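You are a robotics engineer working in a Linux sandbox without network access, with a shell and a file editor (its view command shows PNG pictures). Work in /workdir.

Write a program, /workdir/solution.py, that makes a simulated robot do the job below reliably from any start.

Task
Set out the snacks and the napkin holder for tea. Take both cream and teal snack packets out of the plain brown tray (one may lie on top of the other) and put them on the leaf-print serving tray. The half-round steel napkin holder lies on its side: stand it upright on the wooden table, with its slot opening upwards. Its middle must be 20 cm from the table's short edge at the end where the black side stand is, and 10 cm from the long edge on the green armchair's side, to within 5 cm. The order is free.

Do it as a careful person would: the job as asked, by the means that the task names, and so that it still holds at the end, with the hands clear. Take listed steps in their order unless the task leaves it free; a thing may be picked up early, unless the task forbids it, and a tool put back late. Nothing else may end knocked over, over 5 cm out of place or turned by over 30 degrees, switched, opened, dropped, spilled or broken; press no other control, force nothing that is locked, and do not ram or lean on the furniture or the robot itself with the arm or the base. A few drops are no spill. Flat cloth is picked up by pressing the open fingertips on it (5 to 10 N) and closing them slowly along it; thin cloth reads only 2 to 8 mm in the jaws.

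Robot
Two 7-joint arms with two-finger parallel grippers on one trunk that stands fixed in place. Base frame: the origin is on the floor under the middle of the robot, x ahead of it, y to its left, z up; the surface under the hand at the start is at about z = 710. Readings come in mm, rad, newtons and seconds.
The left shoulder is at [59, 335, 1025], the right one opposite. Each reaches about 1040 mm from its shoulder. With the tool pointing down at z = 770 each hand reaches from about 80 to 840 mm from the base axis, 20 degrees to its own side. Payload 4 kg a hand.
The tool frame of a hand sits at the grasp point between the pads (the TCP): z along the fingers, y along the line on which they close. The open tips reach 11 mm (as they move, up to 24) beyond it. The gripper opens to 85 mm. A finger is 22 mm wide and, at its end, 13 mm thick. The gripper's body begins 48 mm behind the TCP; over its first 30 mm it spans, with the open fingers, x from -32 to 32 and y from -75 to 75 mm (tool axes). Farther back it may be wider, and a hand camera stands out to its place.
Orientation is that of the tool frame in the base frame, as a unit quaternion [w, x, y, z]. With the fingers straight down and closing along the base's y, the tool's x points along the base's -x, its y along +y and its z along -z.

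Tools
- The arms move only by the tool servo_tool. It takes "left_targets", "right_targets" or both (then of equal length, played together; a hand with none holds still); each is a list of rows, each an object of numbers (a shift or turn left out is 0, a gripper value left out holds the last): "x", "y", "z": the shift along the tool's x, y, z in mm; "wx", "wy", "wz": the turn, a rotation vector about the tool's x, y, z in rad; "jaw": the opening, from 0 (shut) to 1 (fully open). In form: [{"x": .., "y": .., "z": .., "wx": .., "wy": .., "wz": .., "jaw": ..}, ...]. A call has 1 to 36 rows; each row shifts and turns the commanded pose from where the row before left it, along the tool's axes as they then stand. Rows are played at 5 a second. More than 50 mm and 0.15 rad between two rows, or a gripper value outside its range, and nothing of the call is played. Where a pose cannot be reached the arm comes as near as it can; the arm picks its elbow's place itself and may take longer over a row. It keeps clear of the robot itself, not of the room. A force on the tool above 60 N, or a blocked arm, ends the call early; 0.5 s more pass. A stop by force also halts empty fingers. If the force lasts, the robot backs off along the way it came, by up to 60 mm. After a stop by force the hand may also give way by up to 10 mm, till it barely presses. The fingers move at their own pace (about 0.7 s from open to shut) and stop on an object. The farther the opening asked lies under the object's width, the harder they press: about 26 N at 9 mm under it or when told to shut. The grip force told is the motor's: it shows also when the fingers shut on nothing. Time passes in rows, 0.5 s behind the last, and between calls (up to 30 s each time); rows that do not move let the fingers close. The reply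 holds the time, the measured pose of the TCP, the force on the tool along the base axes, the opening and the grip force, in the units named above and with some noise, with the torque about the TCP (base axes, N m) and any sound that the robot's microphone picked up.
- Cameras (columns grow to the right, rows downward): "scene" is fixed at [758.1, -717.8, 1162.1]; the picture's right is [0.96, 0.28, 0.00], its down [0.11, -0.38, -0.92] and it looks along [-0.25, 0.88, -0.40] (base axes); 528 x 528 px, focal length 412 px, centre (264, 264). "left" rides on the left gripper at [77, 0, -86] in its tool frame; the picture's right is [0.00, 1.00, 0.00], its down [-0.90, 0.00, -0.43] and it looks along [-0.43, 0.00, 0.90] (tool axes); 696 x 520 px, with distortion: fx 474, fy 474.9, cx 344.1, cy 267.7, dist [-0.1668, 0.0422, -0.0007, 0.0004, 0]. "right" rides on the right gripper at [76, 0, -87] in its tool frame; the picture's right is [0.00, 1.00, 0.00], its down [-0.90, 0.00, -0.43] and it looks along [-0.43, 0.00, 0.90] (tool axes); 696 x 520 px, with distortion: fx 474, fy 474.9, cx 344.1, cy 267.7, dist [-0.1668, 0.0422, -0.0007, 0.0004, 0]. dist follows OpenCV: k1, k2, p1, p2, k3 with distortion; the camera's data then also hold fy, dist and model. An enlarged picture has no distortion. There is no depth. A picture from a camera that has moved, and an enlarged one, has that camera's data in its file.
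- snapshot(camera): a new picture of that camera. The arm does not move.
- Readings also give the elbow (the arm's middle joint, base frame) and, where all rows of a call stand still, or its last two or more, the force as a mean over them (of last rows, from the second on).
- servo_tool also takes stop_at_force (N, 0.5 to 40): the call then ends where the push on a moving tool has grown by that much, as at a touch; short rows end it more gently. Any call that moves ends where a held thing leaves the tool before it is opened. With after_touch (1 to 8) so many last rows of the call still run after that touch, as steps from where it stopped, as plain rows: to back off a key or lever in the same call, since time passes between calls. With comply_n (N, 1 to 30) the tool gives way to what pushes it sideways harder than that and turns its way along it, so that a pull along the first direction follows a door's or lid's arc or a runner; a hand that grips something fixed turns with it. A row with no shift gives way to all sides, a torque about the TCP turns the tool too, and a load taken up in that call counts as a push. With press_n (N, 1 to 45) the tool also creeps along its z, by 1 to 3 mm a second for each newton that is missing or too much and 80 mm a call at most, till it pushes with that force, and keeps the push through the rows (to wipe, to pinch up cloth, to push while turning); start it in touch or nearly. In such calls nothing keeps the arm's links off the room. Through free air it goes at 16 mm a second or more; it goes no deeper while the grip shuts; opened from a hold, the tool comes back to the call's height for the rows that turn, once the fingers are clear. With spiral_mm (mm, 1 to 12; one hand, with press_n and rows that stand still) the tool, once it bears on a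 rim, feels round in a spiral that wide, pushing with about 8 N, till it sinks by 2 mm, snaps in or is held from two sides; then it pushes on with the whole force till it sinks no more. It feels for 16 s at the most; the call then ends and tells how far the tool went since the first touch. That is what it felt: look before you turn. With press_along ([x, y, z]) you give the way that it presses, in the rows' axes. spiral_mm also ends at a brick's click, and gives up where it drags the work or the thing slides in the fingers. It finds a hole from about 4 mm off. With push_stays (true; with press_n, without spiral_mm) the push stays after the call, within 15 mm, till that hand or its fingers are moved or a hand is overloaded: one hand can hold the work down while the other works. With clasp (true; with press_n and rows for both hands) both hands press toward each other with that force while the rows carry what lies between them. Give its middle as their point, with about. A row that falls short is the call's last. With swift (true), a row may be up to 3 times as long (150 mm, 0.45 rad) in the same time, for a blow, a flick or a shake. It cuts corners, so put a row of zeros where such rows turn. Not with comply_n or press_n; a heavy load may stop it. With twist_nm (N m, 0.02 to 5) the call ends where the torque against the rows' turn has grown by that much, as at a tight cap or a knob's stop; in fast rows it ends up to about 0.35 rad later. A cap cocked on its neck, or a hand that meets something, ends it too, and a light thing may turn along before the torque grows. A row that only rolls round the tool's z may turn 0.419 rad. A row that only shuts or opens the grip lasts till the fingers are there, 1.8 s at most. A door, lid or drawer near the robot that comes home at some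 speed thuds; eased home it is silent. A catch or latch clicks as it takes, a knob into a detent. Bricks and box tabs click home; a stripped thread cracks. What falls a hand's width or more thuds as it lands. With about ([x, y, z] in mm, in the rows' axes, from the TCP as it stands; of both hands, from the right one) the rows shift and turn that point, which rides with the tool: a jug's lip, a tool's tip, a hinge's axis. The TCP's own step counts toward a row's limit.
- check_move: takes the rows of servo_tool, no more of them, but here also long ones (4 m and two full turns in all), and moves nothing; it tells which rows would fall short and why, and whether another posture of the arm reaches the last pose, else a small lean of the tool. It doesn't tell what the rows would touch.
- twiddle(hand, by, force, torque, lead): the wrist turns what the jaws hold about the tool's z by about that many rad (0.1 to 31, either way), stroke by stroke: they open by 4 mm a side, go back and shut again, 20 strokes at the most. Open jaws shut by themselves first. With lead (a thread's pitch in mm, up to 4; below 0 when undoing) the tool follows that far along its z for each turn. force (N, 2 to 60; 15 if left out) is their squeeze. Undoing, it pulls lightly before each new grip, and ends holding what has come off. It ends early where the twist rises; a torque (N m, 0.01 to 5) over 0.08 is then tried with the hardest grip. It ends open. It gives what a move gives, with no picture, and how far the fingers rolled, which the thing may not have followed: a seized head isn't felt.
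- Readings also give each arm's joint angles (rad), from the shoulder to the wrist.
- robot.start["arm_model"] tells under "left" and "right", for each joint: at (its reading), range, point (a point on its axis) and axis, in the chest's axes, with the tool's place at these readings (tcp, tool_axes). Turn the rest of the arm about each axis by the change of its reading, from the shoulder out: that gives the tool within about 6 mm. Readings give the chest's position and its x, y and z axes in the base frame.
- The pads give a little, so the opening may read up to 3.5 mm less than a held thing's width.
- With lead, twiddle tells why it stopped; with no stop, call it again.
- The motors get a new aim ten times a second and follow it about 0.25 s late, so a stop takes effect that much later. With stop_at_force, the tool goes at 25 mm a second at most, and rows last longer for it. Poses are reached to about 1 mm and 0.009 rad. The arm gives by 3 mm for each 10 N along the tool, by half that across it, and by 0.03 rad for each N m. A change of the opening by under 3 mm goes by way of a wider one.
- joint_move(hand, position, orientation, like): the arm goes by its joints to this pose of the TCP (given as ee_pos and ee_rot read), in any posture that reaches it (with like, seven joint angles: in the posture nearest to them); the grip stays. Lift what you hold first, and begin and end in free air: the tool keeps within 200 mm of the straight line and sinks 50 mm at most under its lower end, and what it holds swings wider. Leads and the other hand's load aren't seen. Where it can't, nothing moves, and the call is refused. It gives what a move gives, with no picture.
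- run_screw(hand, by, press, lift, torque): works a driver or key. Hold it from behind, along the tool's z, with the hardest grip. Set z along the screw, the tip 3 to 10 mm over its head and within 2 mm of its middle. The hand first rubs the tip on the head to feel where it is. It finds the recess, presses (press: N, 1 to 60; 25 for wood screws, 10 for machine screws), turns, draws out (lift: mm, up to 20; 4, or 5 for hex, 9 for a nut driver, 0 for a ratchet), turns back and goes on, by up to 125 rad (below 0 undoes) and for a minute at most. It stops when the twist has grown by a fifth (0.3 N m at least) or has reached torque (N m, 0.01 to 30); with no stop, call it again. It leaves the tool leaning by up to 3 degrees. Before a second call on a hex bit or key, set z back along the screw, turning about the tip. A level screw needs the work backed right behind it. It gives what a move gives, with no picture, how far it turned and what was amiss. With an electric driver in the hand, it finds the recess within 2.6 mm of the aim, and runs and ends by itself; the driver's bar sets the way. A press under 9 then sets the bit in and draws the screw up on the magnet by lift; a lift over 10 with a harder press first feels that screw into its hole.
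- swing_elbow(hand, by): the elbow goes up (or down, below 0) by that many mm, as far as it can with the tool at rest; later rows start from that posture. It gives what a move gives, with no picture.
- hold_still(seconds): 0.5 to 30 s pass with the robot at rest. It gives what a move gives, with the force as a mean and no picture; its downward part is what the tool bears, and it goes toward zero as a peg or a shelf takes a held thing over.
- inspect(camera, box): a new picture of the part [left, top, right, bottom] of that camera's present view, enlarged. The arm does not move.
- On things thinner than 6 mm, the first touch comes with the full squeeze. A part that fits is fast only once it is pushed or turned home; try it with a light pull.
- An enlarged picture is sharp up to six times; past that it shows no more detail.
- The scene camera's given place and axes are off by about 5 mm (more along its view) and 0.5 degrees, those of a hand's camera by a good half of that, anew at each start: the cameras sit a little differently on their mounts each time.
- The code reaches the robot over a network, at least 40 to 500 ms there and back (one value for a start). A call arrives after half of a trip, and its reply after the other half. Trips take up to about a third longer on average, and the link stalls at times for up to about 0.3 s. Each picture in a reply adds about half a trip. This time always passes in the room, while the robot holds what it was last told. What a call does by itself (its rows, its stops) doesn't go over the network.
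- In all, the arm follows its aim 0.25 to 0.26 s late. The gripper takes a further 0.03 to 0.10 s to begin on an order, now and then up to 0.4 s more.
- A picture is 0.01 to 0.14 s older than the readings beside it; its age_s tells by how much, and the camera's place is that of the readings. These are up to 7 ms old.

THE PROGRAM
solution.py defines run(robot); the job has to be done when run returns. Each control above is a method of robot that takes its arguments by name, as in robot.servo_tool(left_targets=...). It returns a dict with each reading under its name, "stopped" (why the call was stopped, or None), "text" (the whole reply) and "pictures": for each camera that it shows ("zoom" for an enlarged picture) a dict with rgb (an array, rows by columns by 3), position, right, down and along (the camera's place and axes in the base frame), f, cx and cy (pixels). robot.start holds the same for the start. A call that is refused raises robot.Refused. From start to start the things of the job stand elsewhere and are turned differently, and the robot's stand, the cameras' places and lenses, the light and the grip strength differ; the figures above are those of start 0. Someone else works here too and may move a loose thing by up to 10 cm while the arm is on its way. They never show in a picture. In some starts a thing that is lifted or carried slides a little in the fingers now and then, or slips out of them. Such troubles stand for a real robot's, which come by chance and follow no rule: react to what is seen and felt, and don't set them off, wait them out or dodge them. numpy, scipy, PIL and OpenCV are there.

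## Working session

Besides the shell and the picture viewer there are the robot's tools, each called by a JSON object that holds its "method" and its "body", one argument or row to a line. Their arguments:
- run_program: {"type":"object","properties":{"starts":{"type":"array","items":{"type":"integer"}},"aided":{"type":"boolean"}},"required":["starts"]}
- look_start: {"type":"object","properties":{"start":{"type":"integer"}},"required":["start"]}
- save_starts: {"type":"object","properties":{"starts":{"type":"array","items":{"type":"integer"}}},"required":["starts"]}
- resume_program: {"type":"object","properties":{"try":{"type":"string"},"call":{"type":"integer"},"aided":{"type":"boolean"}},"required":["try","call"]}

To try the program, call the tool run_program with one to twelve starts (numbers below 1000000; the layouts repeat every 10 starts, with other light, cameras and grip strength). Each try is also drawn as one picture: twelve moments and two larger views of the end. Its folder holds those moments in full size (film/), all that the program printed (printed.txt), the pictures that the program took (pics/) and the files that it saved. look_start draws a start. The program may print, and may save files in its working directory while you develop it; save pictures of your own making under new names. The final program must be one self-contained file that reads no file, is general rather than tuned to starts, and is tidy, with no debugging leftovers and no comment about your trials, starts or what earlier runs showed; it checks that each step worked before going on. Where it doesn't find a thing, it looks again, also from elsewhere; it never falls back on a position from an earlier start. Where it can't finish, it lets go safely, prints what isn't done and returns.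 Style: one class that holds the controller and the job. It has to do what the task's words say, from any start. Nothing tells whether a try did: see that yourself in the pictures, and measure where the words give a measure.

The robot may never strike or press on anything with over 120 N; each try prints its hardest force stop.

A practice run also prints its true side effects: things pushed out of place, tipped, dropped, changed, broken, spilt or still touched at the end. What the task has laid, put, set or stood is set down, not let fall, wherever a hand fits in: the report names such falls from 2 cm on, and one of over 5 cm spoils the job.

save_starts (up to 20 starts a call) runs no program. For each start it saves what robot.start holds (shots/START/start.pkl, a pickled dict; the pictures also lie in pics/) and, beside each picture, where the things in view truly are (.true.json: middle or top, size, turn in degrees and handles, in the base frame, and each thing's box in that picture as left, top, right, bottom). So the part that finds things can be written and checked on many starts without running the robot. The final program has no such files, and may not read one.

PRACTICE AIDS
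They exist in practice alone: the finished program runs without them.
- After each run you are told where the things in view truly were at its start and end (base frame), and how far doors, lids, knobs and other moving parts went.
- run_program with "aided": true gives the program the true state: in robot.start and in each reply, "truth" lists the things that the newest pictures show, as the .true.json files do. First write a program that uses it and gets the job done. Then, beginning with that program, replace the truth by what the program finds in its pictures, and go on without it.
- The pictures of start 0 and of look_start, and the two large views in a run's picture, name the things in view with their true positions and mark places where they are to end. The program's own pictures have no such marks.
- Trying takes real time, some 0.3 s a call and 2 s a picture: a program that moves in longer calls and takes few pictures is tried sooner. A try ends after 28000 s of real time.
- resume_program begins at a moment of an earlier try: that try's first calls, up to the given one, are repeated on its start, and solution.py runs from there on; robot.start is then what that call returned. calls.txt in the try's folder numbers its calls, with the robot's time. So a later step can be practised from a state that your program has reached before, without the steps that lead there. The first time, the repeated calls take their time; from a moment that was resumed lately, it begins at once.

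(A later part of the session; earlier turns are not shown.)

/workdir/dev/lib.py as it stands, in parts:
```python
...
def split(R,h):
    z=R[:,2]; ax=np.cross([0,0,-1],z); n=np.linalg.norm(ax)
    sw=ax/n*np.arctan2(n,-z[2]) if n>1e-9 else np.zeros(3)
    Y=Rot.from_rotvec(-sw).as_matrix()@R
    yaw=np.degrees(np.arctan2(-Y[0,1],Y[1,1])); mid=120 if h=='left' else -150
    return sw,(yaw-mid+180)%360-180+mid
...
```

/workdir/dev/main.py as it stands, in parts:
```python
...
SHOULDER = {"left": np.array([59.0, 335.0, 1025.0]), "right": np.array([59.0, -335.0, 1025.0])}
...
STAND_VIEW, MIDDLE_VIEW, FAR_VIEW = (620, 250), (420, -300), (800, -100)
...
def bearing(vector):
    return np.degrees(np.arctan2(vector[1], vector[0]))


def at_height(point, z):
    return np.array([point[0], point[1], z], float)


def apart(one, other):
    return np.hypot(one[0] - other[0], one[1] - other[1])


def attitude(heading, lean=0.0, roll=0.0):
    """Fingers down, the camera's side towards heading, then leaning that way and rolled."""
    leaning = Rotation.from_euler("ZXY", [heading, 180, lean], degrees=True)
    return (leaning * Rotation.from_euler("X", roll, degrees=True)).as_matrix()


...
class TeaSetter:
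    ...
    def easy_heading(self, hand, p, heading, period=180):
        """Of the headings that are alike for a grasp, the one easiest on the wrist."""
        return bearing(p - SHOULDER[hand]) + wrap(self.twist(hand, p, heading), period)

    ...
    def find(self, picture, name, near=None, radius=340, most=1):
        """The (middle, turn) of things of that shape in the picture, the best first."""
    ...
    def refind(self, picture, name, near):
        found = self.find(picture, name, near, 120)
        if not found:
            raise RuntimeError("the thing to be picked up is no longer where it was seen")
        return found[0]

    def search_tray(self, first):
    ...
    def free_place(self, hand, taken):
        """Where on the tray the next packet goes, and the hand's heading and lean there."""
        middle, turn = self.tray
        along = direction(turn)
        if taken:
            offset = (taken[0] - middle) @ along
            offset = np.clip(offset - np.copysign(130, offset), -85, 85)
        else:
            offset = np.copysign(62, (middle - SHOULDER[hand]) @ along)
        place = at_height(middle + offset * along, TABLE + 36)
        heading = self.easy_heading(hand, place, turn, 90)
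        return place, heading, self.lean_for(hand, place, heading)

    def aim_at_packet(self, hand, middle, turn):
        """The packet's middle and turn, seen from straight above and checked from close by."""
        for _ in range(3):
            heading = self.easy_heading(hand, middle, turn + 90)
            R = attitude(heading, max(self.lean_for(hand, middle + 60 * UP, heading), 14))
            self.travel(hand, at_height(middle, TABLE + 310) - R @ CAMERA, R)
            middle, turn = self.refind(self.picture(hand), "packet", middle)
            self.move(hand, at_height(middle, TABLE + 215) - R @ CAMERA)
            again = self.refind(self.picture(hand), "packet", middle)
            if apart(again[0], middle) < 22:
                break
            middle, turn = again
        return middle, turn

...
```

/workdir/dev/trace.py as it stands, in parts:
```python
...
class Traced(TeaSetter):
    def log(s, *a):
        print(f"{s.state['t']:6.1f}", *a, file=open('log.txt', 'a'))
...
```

View /workdir/dev/v.png

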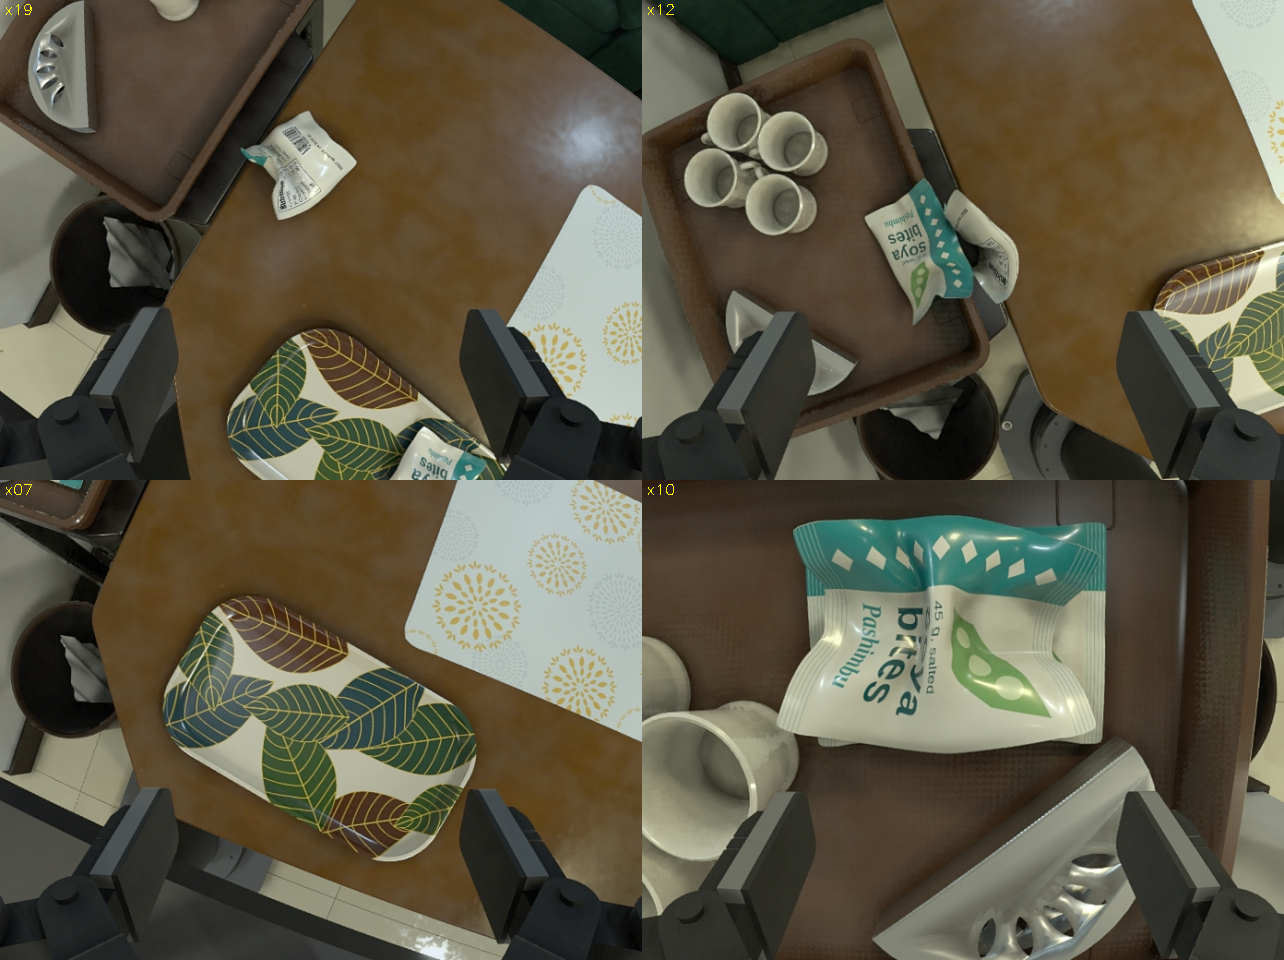

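```bash
cd /workdir; grep -n "truth" runs/017_start102/log.txt | sed -n 8,16p | cut -c1-150; for s in 104 105 110; do echo == $s; grep -E "pinch<serve<|move<pinch|pinch<serve \[|left the tool|FAULT|move<serve|set_down|find .* packet" runs/017_start$s/log.txt | sed -e 's/ el \[.*\]//' | grep -v "^.*travel" | cut -c1-150 | awk '/FAULT/{f=1} f' | head -64; done
```

```text
35:  72.9    truth [('snac', 618, 226, 744, None), ('snac', 611, 227, 722, None), ('napk', 571, 354, 725, 39.0), ('leaf', 380, -209, 718, 82.0)]
39:  84.4    truth [('snac', 618, 226, 744, None), ('snac', 611, 227, 722, None), ('napk', 571, 354, 725, 39.0)]
42:  86.9    truth [('snac', 618, 226, 744, None), ('snac', 611, 227, 722, None), ('napk', 571, 354, 725, 39.0)]
49: 104.4    text t: 104.4 ; left_ee_pos: [610.2, 221.8, 782.2] ; left_ee_rot: [-0.001, -0.707, 0.708, 0.001] ; left_force: [0.0, 1.0, -0.9] ; left_me
59: 119.1    truth [('snac', 604, 103, 757, None), ('snac', 617, 163, 746, None), ('napk', 571, 354, 725, 39.0), ('leaf', 380, -209, 718, 82.0)]
64: 126.7    truth [('snac', 604, 103, 757, None), ('snac', 617, 163, 746, None), ('napk', 571, 354, 725, 39.0), ('leaf', 380, -209, 718, 82.0)]
68: 137.9    truth [('snac', 604, 103, 757, None), ('snac', 617, 163, 746, None), ('napk', 571, 354, 725, 39.0)]
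71: 140.3    truth [('snac', 604, 103, 757, None), ('snac', 617, 163, 746, None), ('napk', 571, 354, 725, 39.0)]
78: 157.9    text t: 157.9 ; left_ee_pos: [619.3, 164.0, 777.2] ; left_ee_rot: [-0.001, -0.698, 0.716, 0.001] ; left_force: [-0.5, -0.4, -0.7] ; left_
== 104
  54.8 FAULT ('Py', -40)
  57.6 l move<serve<packet_step [662.   7. 813.] F [-0.5, 0.2, 0.5] M0.04 o 15.5 g 0.1 
  64.8    find 7 packet [0.47, 0.47, 0.15] [([630.0, -83.0, 735.0], 177.0)]
  71.7    find 8 packet [0.98, 1.01, 0.77, 0.78] [([661.0, 172.0, 735.0], -1.0), ([652.0, -9.0, 735.0], 3.0)]
  81.3    find 9 packet [0.81, 0.82] [([661.0, 106.0, 735.0], 181.0)]
  83.2    find 10 packet [1.09, 1.07] [([661.0, 176.0, 735.0], 1.0)]
  86.0    find 11 packet [1.03, 1.19] [([662.0, 180.0, 735.0], 0.0)]
  87.8    find 12 packet [0.95, 1.11] [([662.0, 181.0, 735.0], 0.0)]
  89.5 l move<pinch [662. 181. 793.] F [-0.9, -0.5, 0.1] M0.03 o 85.2 g 0.0 
  94.4 l move<pinch [662. 182. 736.] F [0.0, -0.7, -0.5] M0.05 o 85.2 g 0.0 21 (left hand): the force on the tool changed by as muc
  96.2 l pinch<serve<packet_step<persist [662. 182. 734.] F [-0.4, -0.1, 1.9] M0.04 o 85.2 g 0.1 
  99.5 l pinch<serve [662. 184. 746.] F [-0.9, 1.1, 2.4] M0.02 o 8.3 g 8.0 
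 100.9 l move<pinch [662. 186. 777.] F [-0.5, 0.6, 0.2] M0.04 o 8.0 g 6.2 
 103.9 l move<serve [661. 185. 814.] F [-0.7, 0.6, 0.7] M0.04 o 6.1 g 0.0 
 104.7 l move<serve [661. 183. 813.] F [-0.3, -1.0, -0.3] M0.20 o 6.1 g 0.1 1 (left hand): the held thing left the tool; the comman
 111.9    find 13 packet [0.44, 0.46, 0.15] [([631.0, -84.0, 735.0], 176.0)]
 119.8    find 14 packet [0.74, 0.79, 0.57, 0.54] [([665.0, 187.0, 735.0], 1.0), ([650.0, -7.0, 735.0], 16.0)]
 129.9    find 15 packet [0.77, 0.78] [([666.0, 190.0, 735.0], 1.0)]
 131.6    find 16 packet [0.73, 0.74] [([665.0, 190.0, 735.0], 1.0)]
 133.4 l move<pinch [666. 192. 794.] F [-0.3, 0.3, -0.2] M0.03 o 84.9 g 0.1 
 139.0 l move<pinch [668. 193. 728.] F [0.2, -0.5, 1.2] M0.01 o 84.9 g 0.0 25 (left hand): the force on the tool changed by as muc
 140.8 l pinch<serve<packet_step<persist [668. 191. 728.] F [0.4, -0.7, 2.5] M0.12 o 85.5 g 0.6 
 144.4 l pinch<serve [668. 195. 742.] F [-1.3, 0.1, 2.9] M0.05 o 7.5 g 7.6 
 145.8 l move<pinch [668. 195. 772.] F [-0.4, -0.2, -0.8] M0.03 o 7.2 g 5.8 
 148.8 l move<serve [668. 195. 812.] F [0.6, 0.6, -0.4] M0.05 o 7.2 g 5.7 
 151.0 l move<serve [669. -19. 812.] F [0.4, -0.2, -0.3] M0.05 o 7.2 g 5.1 
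 155.0 l move<serve [ 418. -337.  793.] F [-0.4, 1.4, -0.3] M0.05 o 6.5 g 5.4 
 159.1 l move<set_down [ 420. -343.  749.] F [1.2, -1.0, -0.3] M0.04 o 6.5 g 5.0 
 160.9 l grip<set_down [ 420. -343.  749.] F [-0.3, 0.0, 0.7] M0.05 o 60.2 g 0.2 
 172.3    find 19 packet [0.6, 0.6, 0.45, 0.48] [([424.0, -357.0, 735.0], 30.0), ([630.0, -84.0, 735.0], 176.0)]
 172.3    find 20 packet [0.53, 0.51, 0.18] [([641.0, -7.0, 735.0], 16.0)]
 180.6    find 21 packet [0.73, 0.76] [([653.0, -7.0, 735.0], 1.0)]
 182.4    find 22 packet [0.68, 0.7] [([659.0, -7.0, 735.0], 2.0)]
 184.1 r move<pinch [652.  -6. 797.] F [0.1, -0.6, -0.2] M0.03 o 85.2 g 0.0 
 189.7 r move<pinch [654.  -7. 725.] F [-0.3, -0.2, -0.1] M0.04 o 85.2 g 0.2 
 191.5 r pinch<serve<packet_step<persist [655.  -7. 722.] F [0.5, 0.0, 2.4] M0.08 o 85.2 g 0.2 
 195.0 r pinch<serve [655.  -6. 736.] F [0.0, -0.1, 5.0] M0.06 o 8.2 g 5.4 
 196.4 r move<pinch [654.  -8. 766.] F [0.6, -0.5, -0.1] M0.04 o 7.4 g 4.2 
 199.6 r move<serve [655.  -7. 812.] F [0.2, -0.6, -0.4] M0.02 o 7.4 g 3.7 
 200.6 r move<serve [654. -18. 812.] F [0.8, 0.1, -0.3] M0.04 o 7.4 g 3.8 
 203.8 r move<serve [ 388. -233.  792.] F [0.1, 0.0, 0.3] M0.05 o 7.4 g 3.7 
 207.0 r move<set_down [ 389. -230.  748.] F [-1.0, -0.3, 0.3] M0.05 o 7.4 g 4.4 
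 208.8 r grip<set_down [ 389. -230.  748.] F [0.4, 0.7, 1.6] M0.04 o 60.2 g 0.0 
 215.3    find 23 packet [0.69, 0.7, 0.59, 0.6] [([385.0, -232.0, 735.0], 278.0), ([421.0, -359.0, 735.0], 30.0)]
 215.3    find 24 packet [0.18] []
== 105
  63.4 FAULT ('Pt', 10)
  67.3 l move<serve<packet_step [ 416. -331.  800.] F [0.3, 0.4, -0.2] M0.03 o 15.8 g 0.1 
  79.9    find 8 packet [0.65, 0.69, 0.23] [([415.0, -356.0, 735.0], 353.0)]
  83.8    find 9 packet [0.81, 0.81, 0.14] [([421.0, -356.0, 735.0], -2.0)]
  91.7    find 10 packet [0.77, 0.8] [([424.0, -352.0, 735.0], -2.0)]
  93.9    find 11 packet [0.77, 0.76] [([422.0, -352.0, 735.0], -1.0)]
  98.2 r move<pinch [ 424. -352.  801.] F [0.2, 0.3, -0.1] M0.02 o 66.4 g 0.1 
 102.5 r move<pinch [ 425. -352.  755.] F [-0.6, -0.1, 0.6] M0.02 o 66.4 g 0.2 18 (right hand): the force on the tool changed by as mu
 104.5 r pinch<serve<packet_step<persist [ 425. -352.  753.] F [0.2, 0.1, 0.7] M0.05 o 66.4 g 0.2 
 108.3 r pinch<serve [ 425. -352.  760.] F [0.7, -1.7, 3.0] M0.05 o 5.2 g 2.6 
 110.0 r move<pinch [ 424. -351.  792.] F [0.7, -0.5, -0.2] M0.02 o 4.7 g 0.1 4 (right hand): the held thing left the tool; the comma
 117.7    find 12 packet [0.81, 0.83, 0.22] [([410.0, -364.0, 735.0], -1.0)]
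 121.5    find 13 packet [0.91, 0.92, 0.15] [([415.0, -364.0, 735.0], 1.0)]
 129.5    find 14 packet [0.88, 0.85] [([418.0, -360.0, 735.0], 2.0)]
 131.7    find 15 packet [0.86, 0.83] [([415.0, -360.0, 735.0], 1.0)]
 136.1 r move<pinch [ 418. -361.  801.] F [0.2, 0.1, 0.3] M0.02 o 66.0 g 0.0 
 140.9 r move<pinch [ 419. -361.  748.] F [0.3, 0.4, 0.8] M0.06 o 66.0 g 0.5 20 (right hand): the force on the tool changed by as mu
 142.9 r pinch<serve<packet_step<persist [ 419. -360.  747.] F [0.3, -0.3, 1.9] M0.06 o 66.0 g 0.5 
 146.9 r pinch<serve [ 420. -361.  756.] F [0.6, -1.6, 7.3] M0.12 o 3.7 g 9.8 
 148.5 r move<pinch [ 419. -361.  784.] F [0.4, 0.4, -0.4] M0.04 o 1.5 g 9.3 
 152.6 r move<serve [ 310. -514.  792.] F [0.6, 0.5, 0.8] M0.01 o 5.9 g 0.0 7 (right hand): the held thing left the tool; the comma
 160.6    find 16 packet [0.89, 0.94, 0.15] [([364.0, -410.0, 735.0], 9.0)]
 163.8    find 17 packet [0.89, 0.91, 0.15] [([363.0, -410.0, 735.0], 10.0)]
 170.9    find 18 packet [0.91, 0.91] [([369.0, -408.0, 735.0], 8.0)]
 173.1    find 19 packet [0.9, 0.88] [([370.0, -408.0, 735.0], 8.0)]
 177.2 r move<pinch [ 369. -408.  802.] F [1.0, -0.3, -0.1] M0.01 o 66.5 g 0.0 
 182.9 r move<pinch [ 369. -408.  735.] F [0.3, 0.1, 0.5] M0.02 o 66.5 g 0.2 25 (right hand): the force on the tool changed by as mu
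 184.9 r pinch<serve<packet_step<persist [ 369. -407.  734.] F [0.0, -0.2, 1.5] M0.08 o 66.5 g 0.3 
 189.3 r pinch<serve [ 370. -408.  741.] F [0.8, -1.0, 3.5] M0.09 o 8.2 g 18.2 
 190.9 r move<pinch [ 369. -407.  772.] F [0.0, -0.4, -1.2] M0.04 o 8.1 g 17.0 
 194.6 r move<serve [ 309. -536.  790.] F [-0.3, -0.3, -1.4] M0.01 o 7.5 g 16.1 
 198.0 r move<set_down [ 309. -536.  746.] F [0.6, 0.6, 0.6] M0.04 o 7.5 g 16.6 
 200.0 r grip<set_down [ 309. -536.  746.] F [0.6, 0.1, 0.2] M0.04 o 59.7 g 0.0 
 207.5    find 20 packet [0.89, 0.91, 0.21] [([307.0, -537.0, 735.0], 351.0)]
 207.5    find 21 packet [0.83, 1.14, 0.18] [([614.0, 176.0, 735.0], -1.0)]
 219.9    find 22 packet [1.1, 1.2] [([611.0, 175.0, 735.0], -1.0)]
 222.1    find 23 packet [1.03, 1.11] [([610.0, 176.0, 735.0], 0.0)]
 224.3 l move<pinch [611. 177. 795.] F [0.3, -0.5, -0.4] M0.02 o 85.4 g 0.0 
 229.7 l move<pinch [612. 179. 734.] F [-0.7, 0.3, 0.3] M0.02 o 85.4 g 0.2 23 (left hand): the force on the tool changed by as muc
 231.6 l pinch<serve<packet_step<persist [612. 178. 731.] F [0.5, 1.0, 2.9] M0.03 o 85.4 g 0.5 
 235.2 l pinch<serve [612. 182. 745.] F [0.1, 0.8, 3.1] M0.03 o 7.7 g 12.0 
 237.3 l move<pinch [612. 182. 776.] F [-0.1, -0.2, -0.4] M0.01 o 6.3 g 10.9 
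 240.7 l move<serve [612. 180. 812.] F [-0.1, -0.5, -1.1] M0.03 o 6.3 g 10.8 
 243.0 l move<serve [611. -24. 812.] F [0.8, -0.1, -0.3] M0.04 o 6.3 g 10.7 
 247.9 l move<serve [ 308. -400.  794.] F [-0.4, -0.5, 0.2] M0.03 o 6.3 g 11.2 
 252.2 l move<set_down [ 310. -400.  749.] F [-0.3, 0.4, 0.9] M0.02 o 6.3 g 11.1 
 254.4 l grip<set_down [ 310. -400.  749.] F [1.0, -0.9, -0.3] M0.05 o 60.4 g 0.1 
 266.8    find 26 packet [0.89, 0.92, 0.76, 0.76] [([307.0, -537.0, 735.0], 350.0), ([305.0, -405.0, 735.0], 354.0)]
 266.8    find 27 packet [0.18] []
== 110
  56.9 FAULT ('Pt', 40)
  59.7 l move<serve<packet_step [633. -47. 809.] F [0.3, -0.1, 0.4] M0.02 o 14.5 g 0.1 
  71.5    find 8 packet [0.76, 0.8, 0.16] [([643.0, -50.0, 735.0], 354.0)]
  75.2    find 9 packet [1.09, 1.09, 0.88, 0.93] [([664.0, 171.0, 735.0], -1.0), ([644.0, -48.0, 735.0], 354.0)]
  80.5    find 10 packet [0.85, 0.9] [([650.0, -47.0, 735.0], 354.0)]
  82.3    find 11 packet [0.82, 0.86] [([648.0, -46.0, 735.0], 354.0)]
  84.1 r move<pinch [650. -46. 797.] F [-0.4, 0.2, 0.3] M0.04 o 85.4 g 0.1 
  90.0 r move<pinch [650. -47. 725.] F [-1.0, -0.2, 1.7] M0.06 o 85.4 g 0.0 
  91.8 r pinch<serve<packet_step<persist [650. -47. 724.] F [-0.2, -0.3, 2.0] M0.13 o 85.4 g 0.1 
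  95.8 r pinch<serve [649. -47. 737.] F [1.2, 0.2, 3.3] M0.06 o 6.7 g 2.1 
  97.2 r move<pinch [650. -46. 768.] F [-0.7, -0.4, 0.2] M0.03 o 6.7 g 1.9 
 102.0 r move<serve [ 503. -143.  791.] F [0.4, -0.4, -1.3] M0.04 o 6.7 g 2.3 
 105.2 r move<set_down [ 500. -143.  747.] F [-0.2, 0.4, 0.0] M0.03 o 6.7 g 2.9 
 107.0 r grip<set_down [ 500. -143.  747.] F [-0.6, 0.2, -0.2] M0.03 o 59.9 g 0.1 
 113.6    find 12 packet [0.87, 0.87, 0.18] [([497.0, -139.0, 735.0], 271.0)]
 113.6    find 13 packet [1.01, 1.03, 0.16] [([660.0, 178.0, 735.0], 0.0)]
 125.3    find 14 packet [1.09, 1.18] [([662.0, 176.0, 735.0], 0.0)]
 127.0    find 15 packet [1.05, 1.09] [([662.0, 177.0, 735.0], 0.0)]
 129.0 l move<pinch [664. 175. 795.] F [0.0, 0.1, 0.1] M0.05 o 85.3 g 0.1 
 134.2 l move<pinch [661. 176. 735.] F [0.2, -0.2, -0.5] M0.01 o 85.3 g 0.1 23 (left hand): the force on the tool changed by as muc
 136.0 l pinch<serve<packet_step<persist [661. 176. 731.] F [1.0, 0.6, 2.5] M0.01 o 85.3 g 0.4 
 139.3 l pinch<serve [661. 176. 745.] F [-0.4, 0.6, 1.3] M0.02 o 7.9 g 9.3 
 140.7 l move<pinch [661. 176. 776.] F [-0.3, 0.4, -1.1] M0.08 o 5.1 g 22.2 
 143.7 l move<serve [661. 176. 813.] F [0.2, 0.7, 0.5] M0.04 o 5.1 g 21.9 
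 145.9 l move<serve [661. -23. 811.] F [0.2, 0.4, -1.0] M0.05 o 5.1 g 21.8 
 149.4 l move<serve [ 367. -146.  792.] F [0.0, 0.1, -1.3] M0.03 o 5.1 g 21.4 
 153.5 l move<set_down [ 367. -149.  750.] F [1.1, 0.0, 4.2] M0.07 o 5.1 g 22.0 13 (left hand): the force on the tool changed by as muc
 155.3 l grip<set_down [ 367. -149.  748.] F [-0.8, -0.2, -0.3] M0.04 o 61.1 g 0.1 
 166.0    find 18 packet [0.53, 0.55, 0.31] [([384.0, -144.0, 735.0], 349.0)]
 166.0    find 19 packet [0.24] []
 169.9    find 20 packet [0.33] []
 172.5    find 21 packet [0.34] []
 177.4    find 22 packet [0.18] []
 180.2    find 23 packet [0.15] []
 183.5    find 24 packet [0.15] []
 186.1    find 25 packet [0.21] []
 193.3    find 26 packet [0.56, 0.56] [([404.0, -150.0, 735.0], 342.0)]
 195.2    find 27 packet [0.49, 0.51] [([408.0, -152.0, 735.0], 339.0)]
 197.0 r move<pinch [ 405. -151.  795.] F [-0.4, 0.2, -0.4] M0.06 o 84.6 g 0.2 
 202.5 r move<pinch [ 404. -150.  731.] F [0.0, 0.6, 1.6] M0.03 o 85.0 g 0.5 24 (right hand): the force on the tool changed by as mu
 204.3 r pinch<serve<packet_step<persist [ 404. -150.  730.] F [0.0, -0.3, 1.9] M0.10 o 85.0 g 0.9 
 207.2 r pinch<serve [ 404. -150.  745.] F [0.2, 0.5, 2.2] M0.02 o 16.2 g 5.8 9 (right hand): the held thing left the tool; the comma
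 216.0    find 28 packet [0.51, 0.55, 0.37, 0.38] [([383.0, -148.0, 735.0], 347.0), ([515.0, -132.0, 735.0], 199.0)]
 216.0    find 29 packet [0.17] []
```

```bash
cd /workdir; grep -v truth runs/017_start102/log.txt | grep -B7 -A3 "LET GO" | cut -c1-170 | tail -40; python - <<'E'
import glob,re,numpy as np
for d in sorted(glob.glob('runs/01[67]_start*')):
    out=[];prev=None
    for l in open(d+'/log.txt'):
        if 'move<pinch' in l: prev=l.split()[1]
        if ' text ' in l:
            h='left' if prev=='l' else 'right'
            m=re.search(h+r'_mean force: \[(.*?)\]',l) or re.search(h+r'_force: \[(.*?)\]',l)
            out.append(prev+m[1].split(',')[2])
    print(d[-8:],out,end='; ')
E
```

```text
 107.5 l move<serve [611. 119. 810.] F [-0.7, -0.5, -0.1] M0.02 o 8.9 g 9.1 el [ 368.  218. 1289.] 
 107.5 FAULT ('Py', 20)
 110.8 l move<serve<packet_step [611. 119. 810.] F [-0.6, -0.2, -0.1] M0.04 o 18.5 g 0.7 el [ 368.  218. 1289.] 
 110.8 LET GO
 112.3 l grip<let_go [611. 119. 810.] F [-0.5, 0.0, -0.6] M0.02 o 48.4 g 0.1 el [ 368.  218. 1289.] 
 114.6 l move<back_off [610. 120. 922.] F [-1.0, -0.3, -0.5] M0.04 o 48.4 g 0.1 el [ 336.  226. 1326.] 
 119.1 r travel<look<search_tray<packet_step [ 352. -219. 1089.] F [-0.7, 0.0, -0.3] M0.01 o 85.0 g 0.0 el [ -60. -379. 1426.] 
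--
 656.3    find 85 packet [0.15] []
 659.7 l travel<look<find_packet<packet_step [ 728.  225. 1089.] F [-0.2, -0.2, -1.2] M0.06 o 85.0 g 0.0 el [ 288.  303. 1377.] 
 659.7    find 86 packet [0.23] []
 663.1 l travel<park<serve<packet_step [ 588.  255. 1089.] F [0.1, -0.2, 0.1] M0.05 o 85.0 g 0.1 el [ 155.  327. 1434.] 
 666.4 r travel<aim_at_packet<pinch<serve [ 323. -286.  918.] F [-0.1, -0.7, -0.2] M0.03 o 84.7 g 0.1 el [  34. -338. 1445.] 
 666.4    find 87 packet [0.9, 0.94] [([376.0, -287.0, 735.0], 273.0)]
 673.4 r move<aim_at_packet [ 324. -288.  854.] F [-0.3, 0.2, 0.0] M0.02 o 84.7 g 0.1 el [ 130.  -84. 1358.] 
 673.4 LET GO
 674.6 r move<travel [ 325. -287.  881.] F [1.0, 0.3, -0.6] M0.01 o 84.7 g 0.1 el [ 102.  -89. 1365.] 
 681.1 r travel<look<search_tray<packet_step [ 352. -221. 1090.] F [-0.7, -0.1, 0.9] M0.02 o 84.7 g 0.0 el [ -57. -380. 1423.] 
 681.1    find 88 tray [1.32, 1.44] [([383.0, -208.0, 725.0], 82.0)]
--
 703.5    find 94 packet [0.15] []
 707.0 l travel<look<find_packet<packet_step [ 728.  225. 1089.] F [-0.3, 0.1, -0.2] M0.06 o 85.0 g 0.0 el [ 287.  304. 1378.] 
 707.0    find 95 packet [0.23] []
 710.4 l travel<park<serve<packet_step [ 588.  255. 1090.] F [-0.6, 0.7, 0.2] M0.04 o 85.0 g 0.2 el [ 150.  325. 1433.] 
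 713.5 r travel<aim_at_packet<pinch<serve [ 322. -287.  918.] F [0.5, 0.3, -0.4] M0.02 o 84.7 g 0.2 el [  35. -339. 1447.] 
 713.5    find 96 packet [0.89, 0.9] [([378.0, -286.0, 735.0], 274.0)]
 720.1 r move<aim_at_packet [ 323. -288.  857.] F [-0.2, -0.1, -0.7] M0.02 o 84.7 g 0.0 el [ 124.  -92. 1366.] 
 720.1 LET GO
 721.4 r move<travel [ 325. -289.  880.] F [-0.2, -0.5, 0.0] M0.08 o 84.7 g 0.0 el [  98.  -91. 1371.] 
 727.9 r travel<look<search_tray<packet_step [ 352. -220. 1090.] F [0.0, -0.6, -0.8] M0.02 o 84.7 g 0.1 el [ -58. -382. 1423.] 
 727.9    find 97 tray [1.33, 1.45] [([383.0, -208.0, 725.0], 82.0)]
--
 751.7    find 103 packet [0.15] []
 755.1 l travel<look<find_packet<packet_step [ 729.  225. 1089.] F [0.1, 0.4, -0.1] M0.04 o 85.0 g 0.1 el [ 289.  305. 1378.] 
 755.1    find 104 packet [0.21] []
 758.6 l travel<park<serve<packet_step [ 588.  255. 1089.] F [-0.7, 1.2, -0.1] M0.04 o 85.0 g 0.1 el [ 152.  324. 1436.] 
 761.7 r travel<aim_at_packet<pinch<serve [ 323. -286.  918.] F [0.2, 0.0, 0.6] M0.03 o 84.7 g 0.0 el [  33. -336. 1443.] 
 761.7    find 105 packet [0.89, 0.9] [([378.0, -288.0, 735.0], 274.0)]
 768.7 r move<aim_at_packet [ 324. -289.  855.] F [-0.1, -1.2, -0.6] M0.03 o 84.7 g 0.1 el [ 132.  -85. 1361.] 
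 768.7 LET GO
_start60 ['l -0.51', 'l -0.41']; _start61 ['l -0.6', 'l -0.34']; _start62 ['l -0.39', 'l -0.71']; _start63 ['l -0.38', 'l -0.48']; _start64 ['l -0.47', 'l -0.13']; _start65 ['l -0.58', 'l -0.44']; _start66 ['l -0.13', 'l -0.5', 'l -0.64']; _start67 ['l -0.6', 'l -0.16']; _start68 ['l -0.43', 'l -0.57']; _start69 ['l -0.61', 'l -0.3']; _start70 ['l -0.52', 'l -0.64']; _start71 ['l -0.53', 'l -0.45']; start100 ['l -0.55', 'l -0.3', 'l -0.33']; start101 ['l -0.52', 'l -0.63', 'l -0.73']; start102 ['l -1.2', 'l -0.3', 'r -0.55', 'r -0.57', 'r -0.36', 'r -0.43', 'r -0.39', 'r -0.77']; start103 ['l -0.52', 'l -0.21', 'l -0.92']; start104 ['l -0.49', 'l -0.41', 'l -0.49', 'r -0.37']; start105 ['l -0.56', 'r -0.36', 'r -0.28', 'l -0.52']; start106 ['l -0.49', 'r -0.46', 'l -0.52']; start107 ['l -0.48', 'r -0.34', 'l -0.46']; start108 ['l -0.41', 'l -0.47', 'r -0.36']; start109 ['l -0.66', 'l -0.71', 'r -0.46']; start110 ['l -0.55', 'r -0.51', 'l -0.46']; start111 ['l -0.51', 'l -0.49', 'l -0.66']; 
```

```bash
cd /workdir/dev; python - <<'E'
s=open('main.py').read()
def rep(a,b):
    global s
    assert s.count(a)==1,a
    s=s.replace(a,b)
rep('''        found = self.find(picture, name, near, 120)
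        if not found:
            raise RuntimeError("the thing to be picked up is no longer where it was seen")
        return found[0]
''','''        found = self.find(picture, name, near, 190, most=2)
        if not found:
            raise RuntimeError("the thing to be picked up is no longer where it was seen")
        return min(found, key=lambda thing: apart(thing[0], near))
''')
rep('''            offset = np.copysign(62, (middle - SHOULDER[hand]) @ along)
''','''            offset = np.copysign(62, (middle - at_height(STAND_VIEW, 0)) @ along)
''')
rep('''            heading = self.easy_heading(hand, middle, turn + 90)
            R = attitude(heading, max(''','''            heading = self.easy_heading(hand, middle, turn + 90)
            if apart(middle, SHOULDER[hand]) < 400:     # too near to lean outwards
                heading = bearing(middle - SHOULDER[hand]) + 90
            R = attitude(heading, max(''')
open('main.py','w').write(s)
E
cat > f1.py <<'E'
FAULTS = {120: [('Hy', 200)], 121: [('Hy', 140)], 122: [('Hy', 90)], 123: [('Hy', 45)], 124: [('Hy', 5)], 125: [('Hy', -50)],
          133: [('Hh', 60)], 127: [('Hh', 8)], 128: [('Hr', 170)], 129: [('Hr', 100)], 130: [('Hr', 15)], 143: [('Hy', -60)]}
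E
cat main.py trace.py fault.py f1.py > ../solution.py; python -c "import ast;ast.parse(open('../solution.py').read())"
```

```text
(no output)
```

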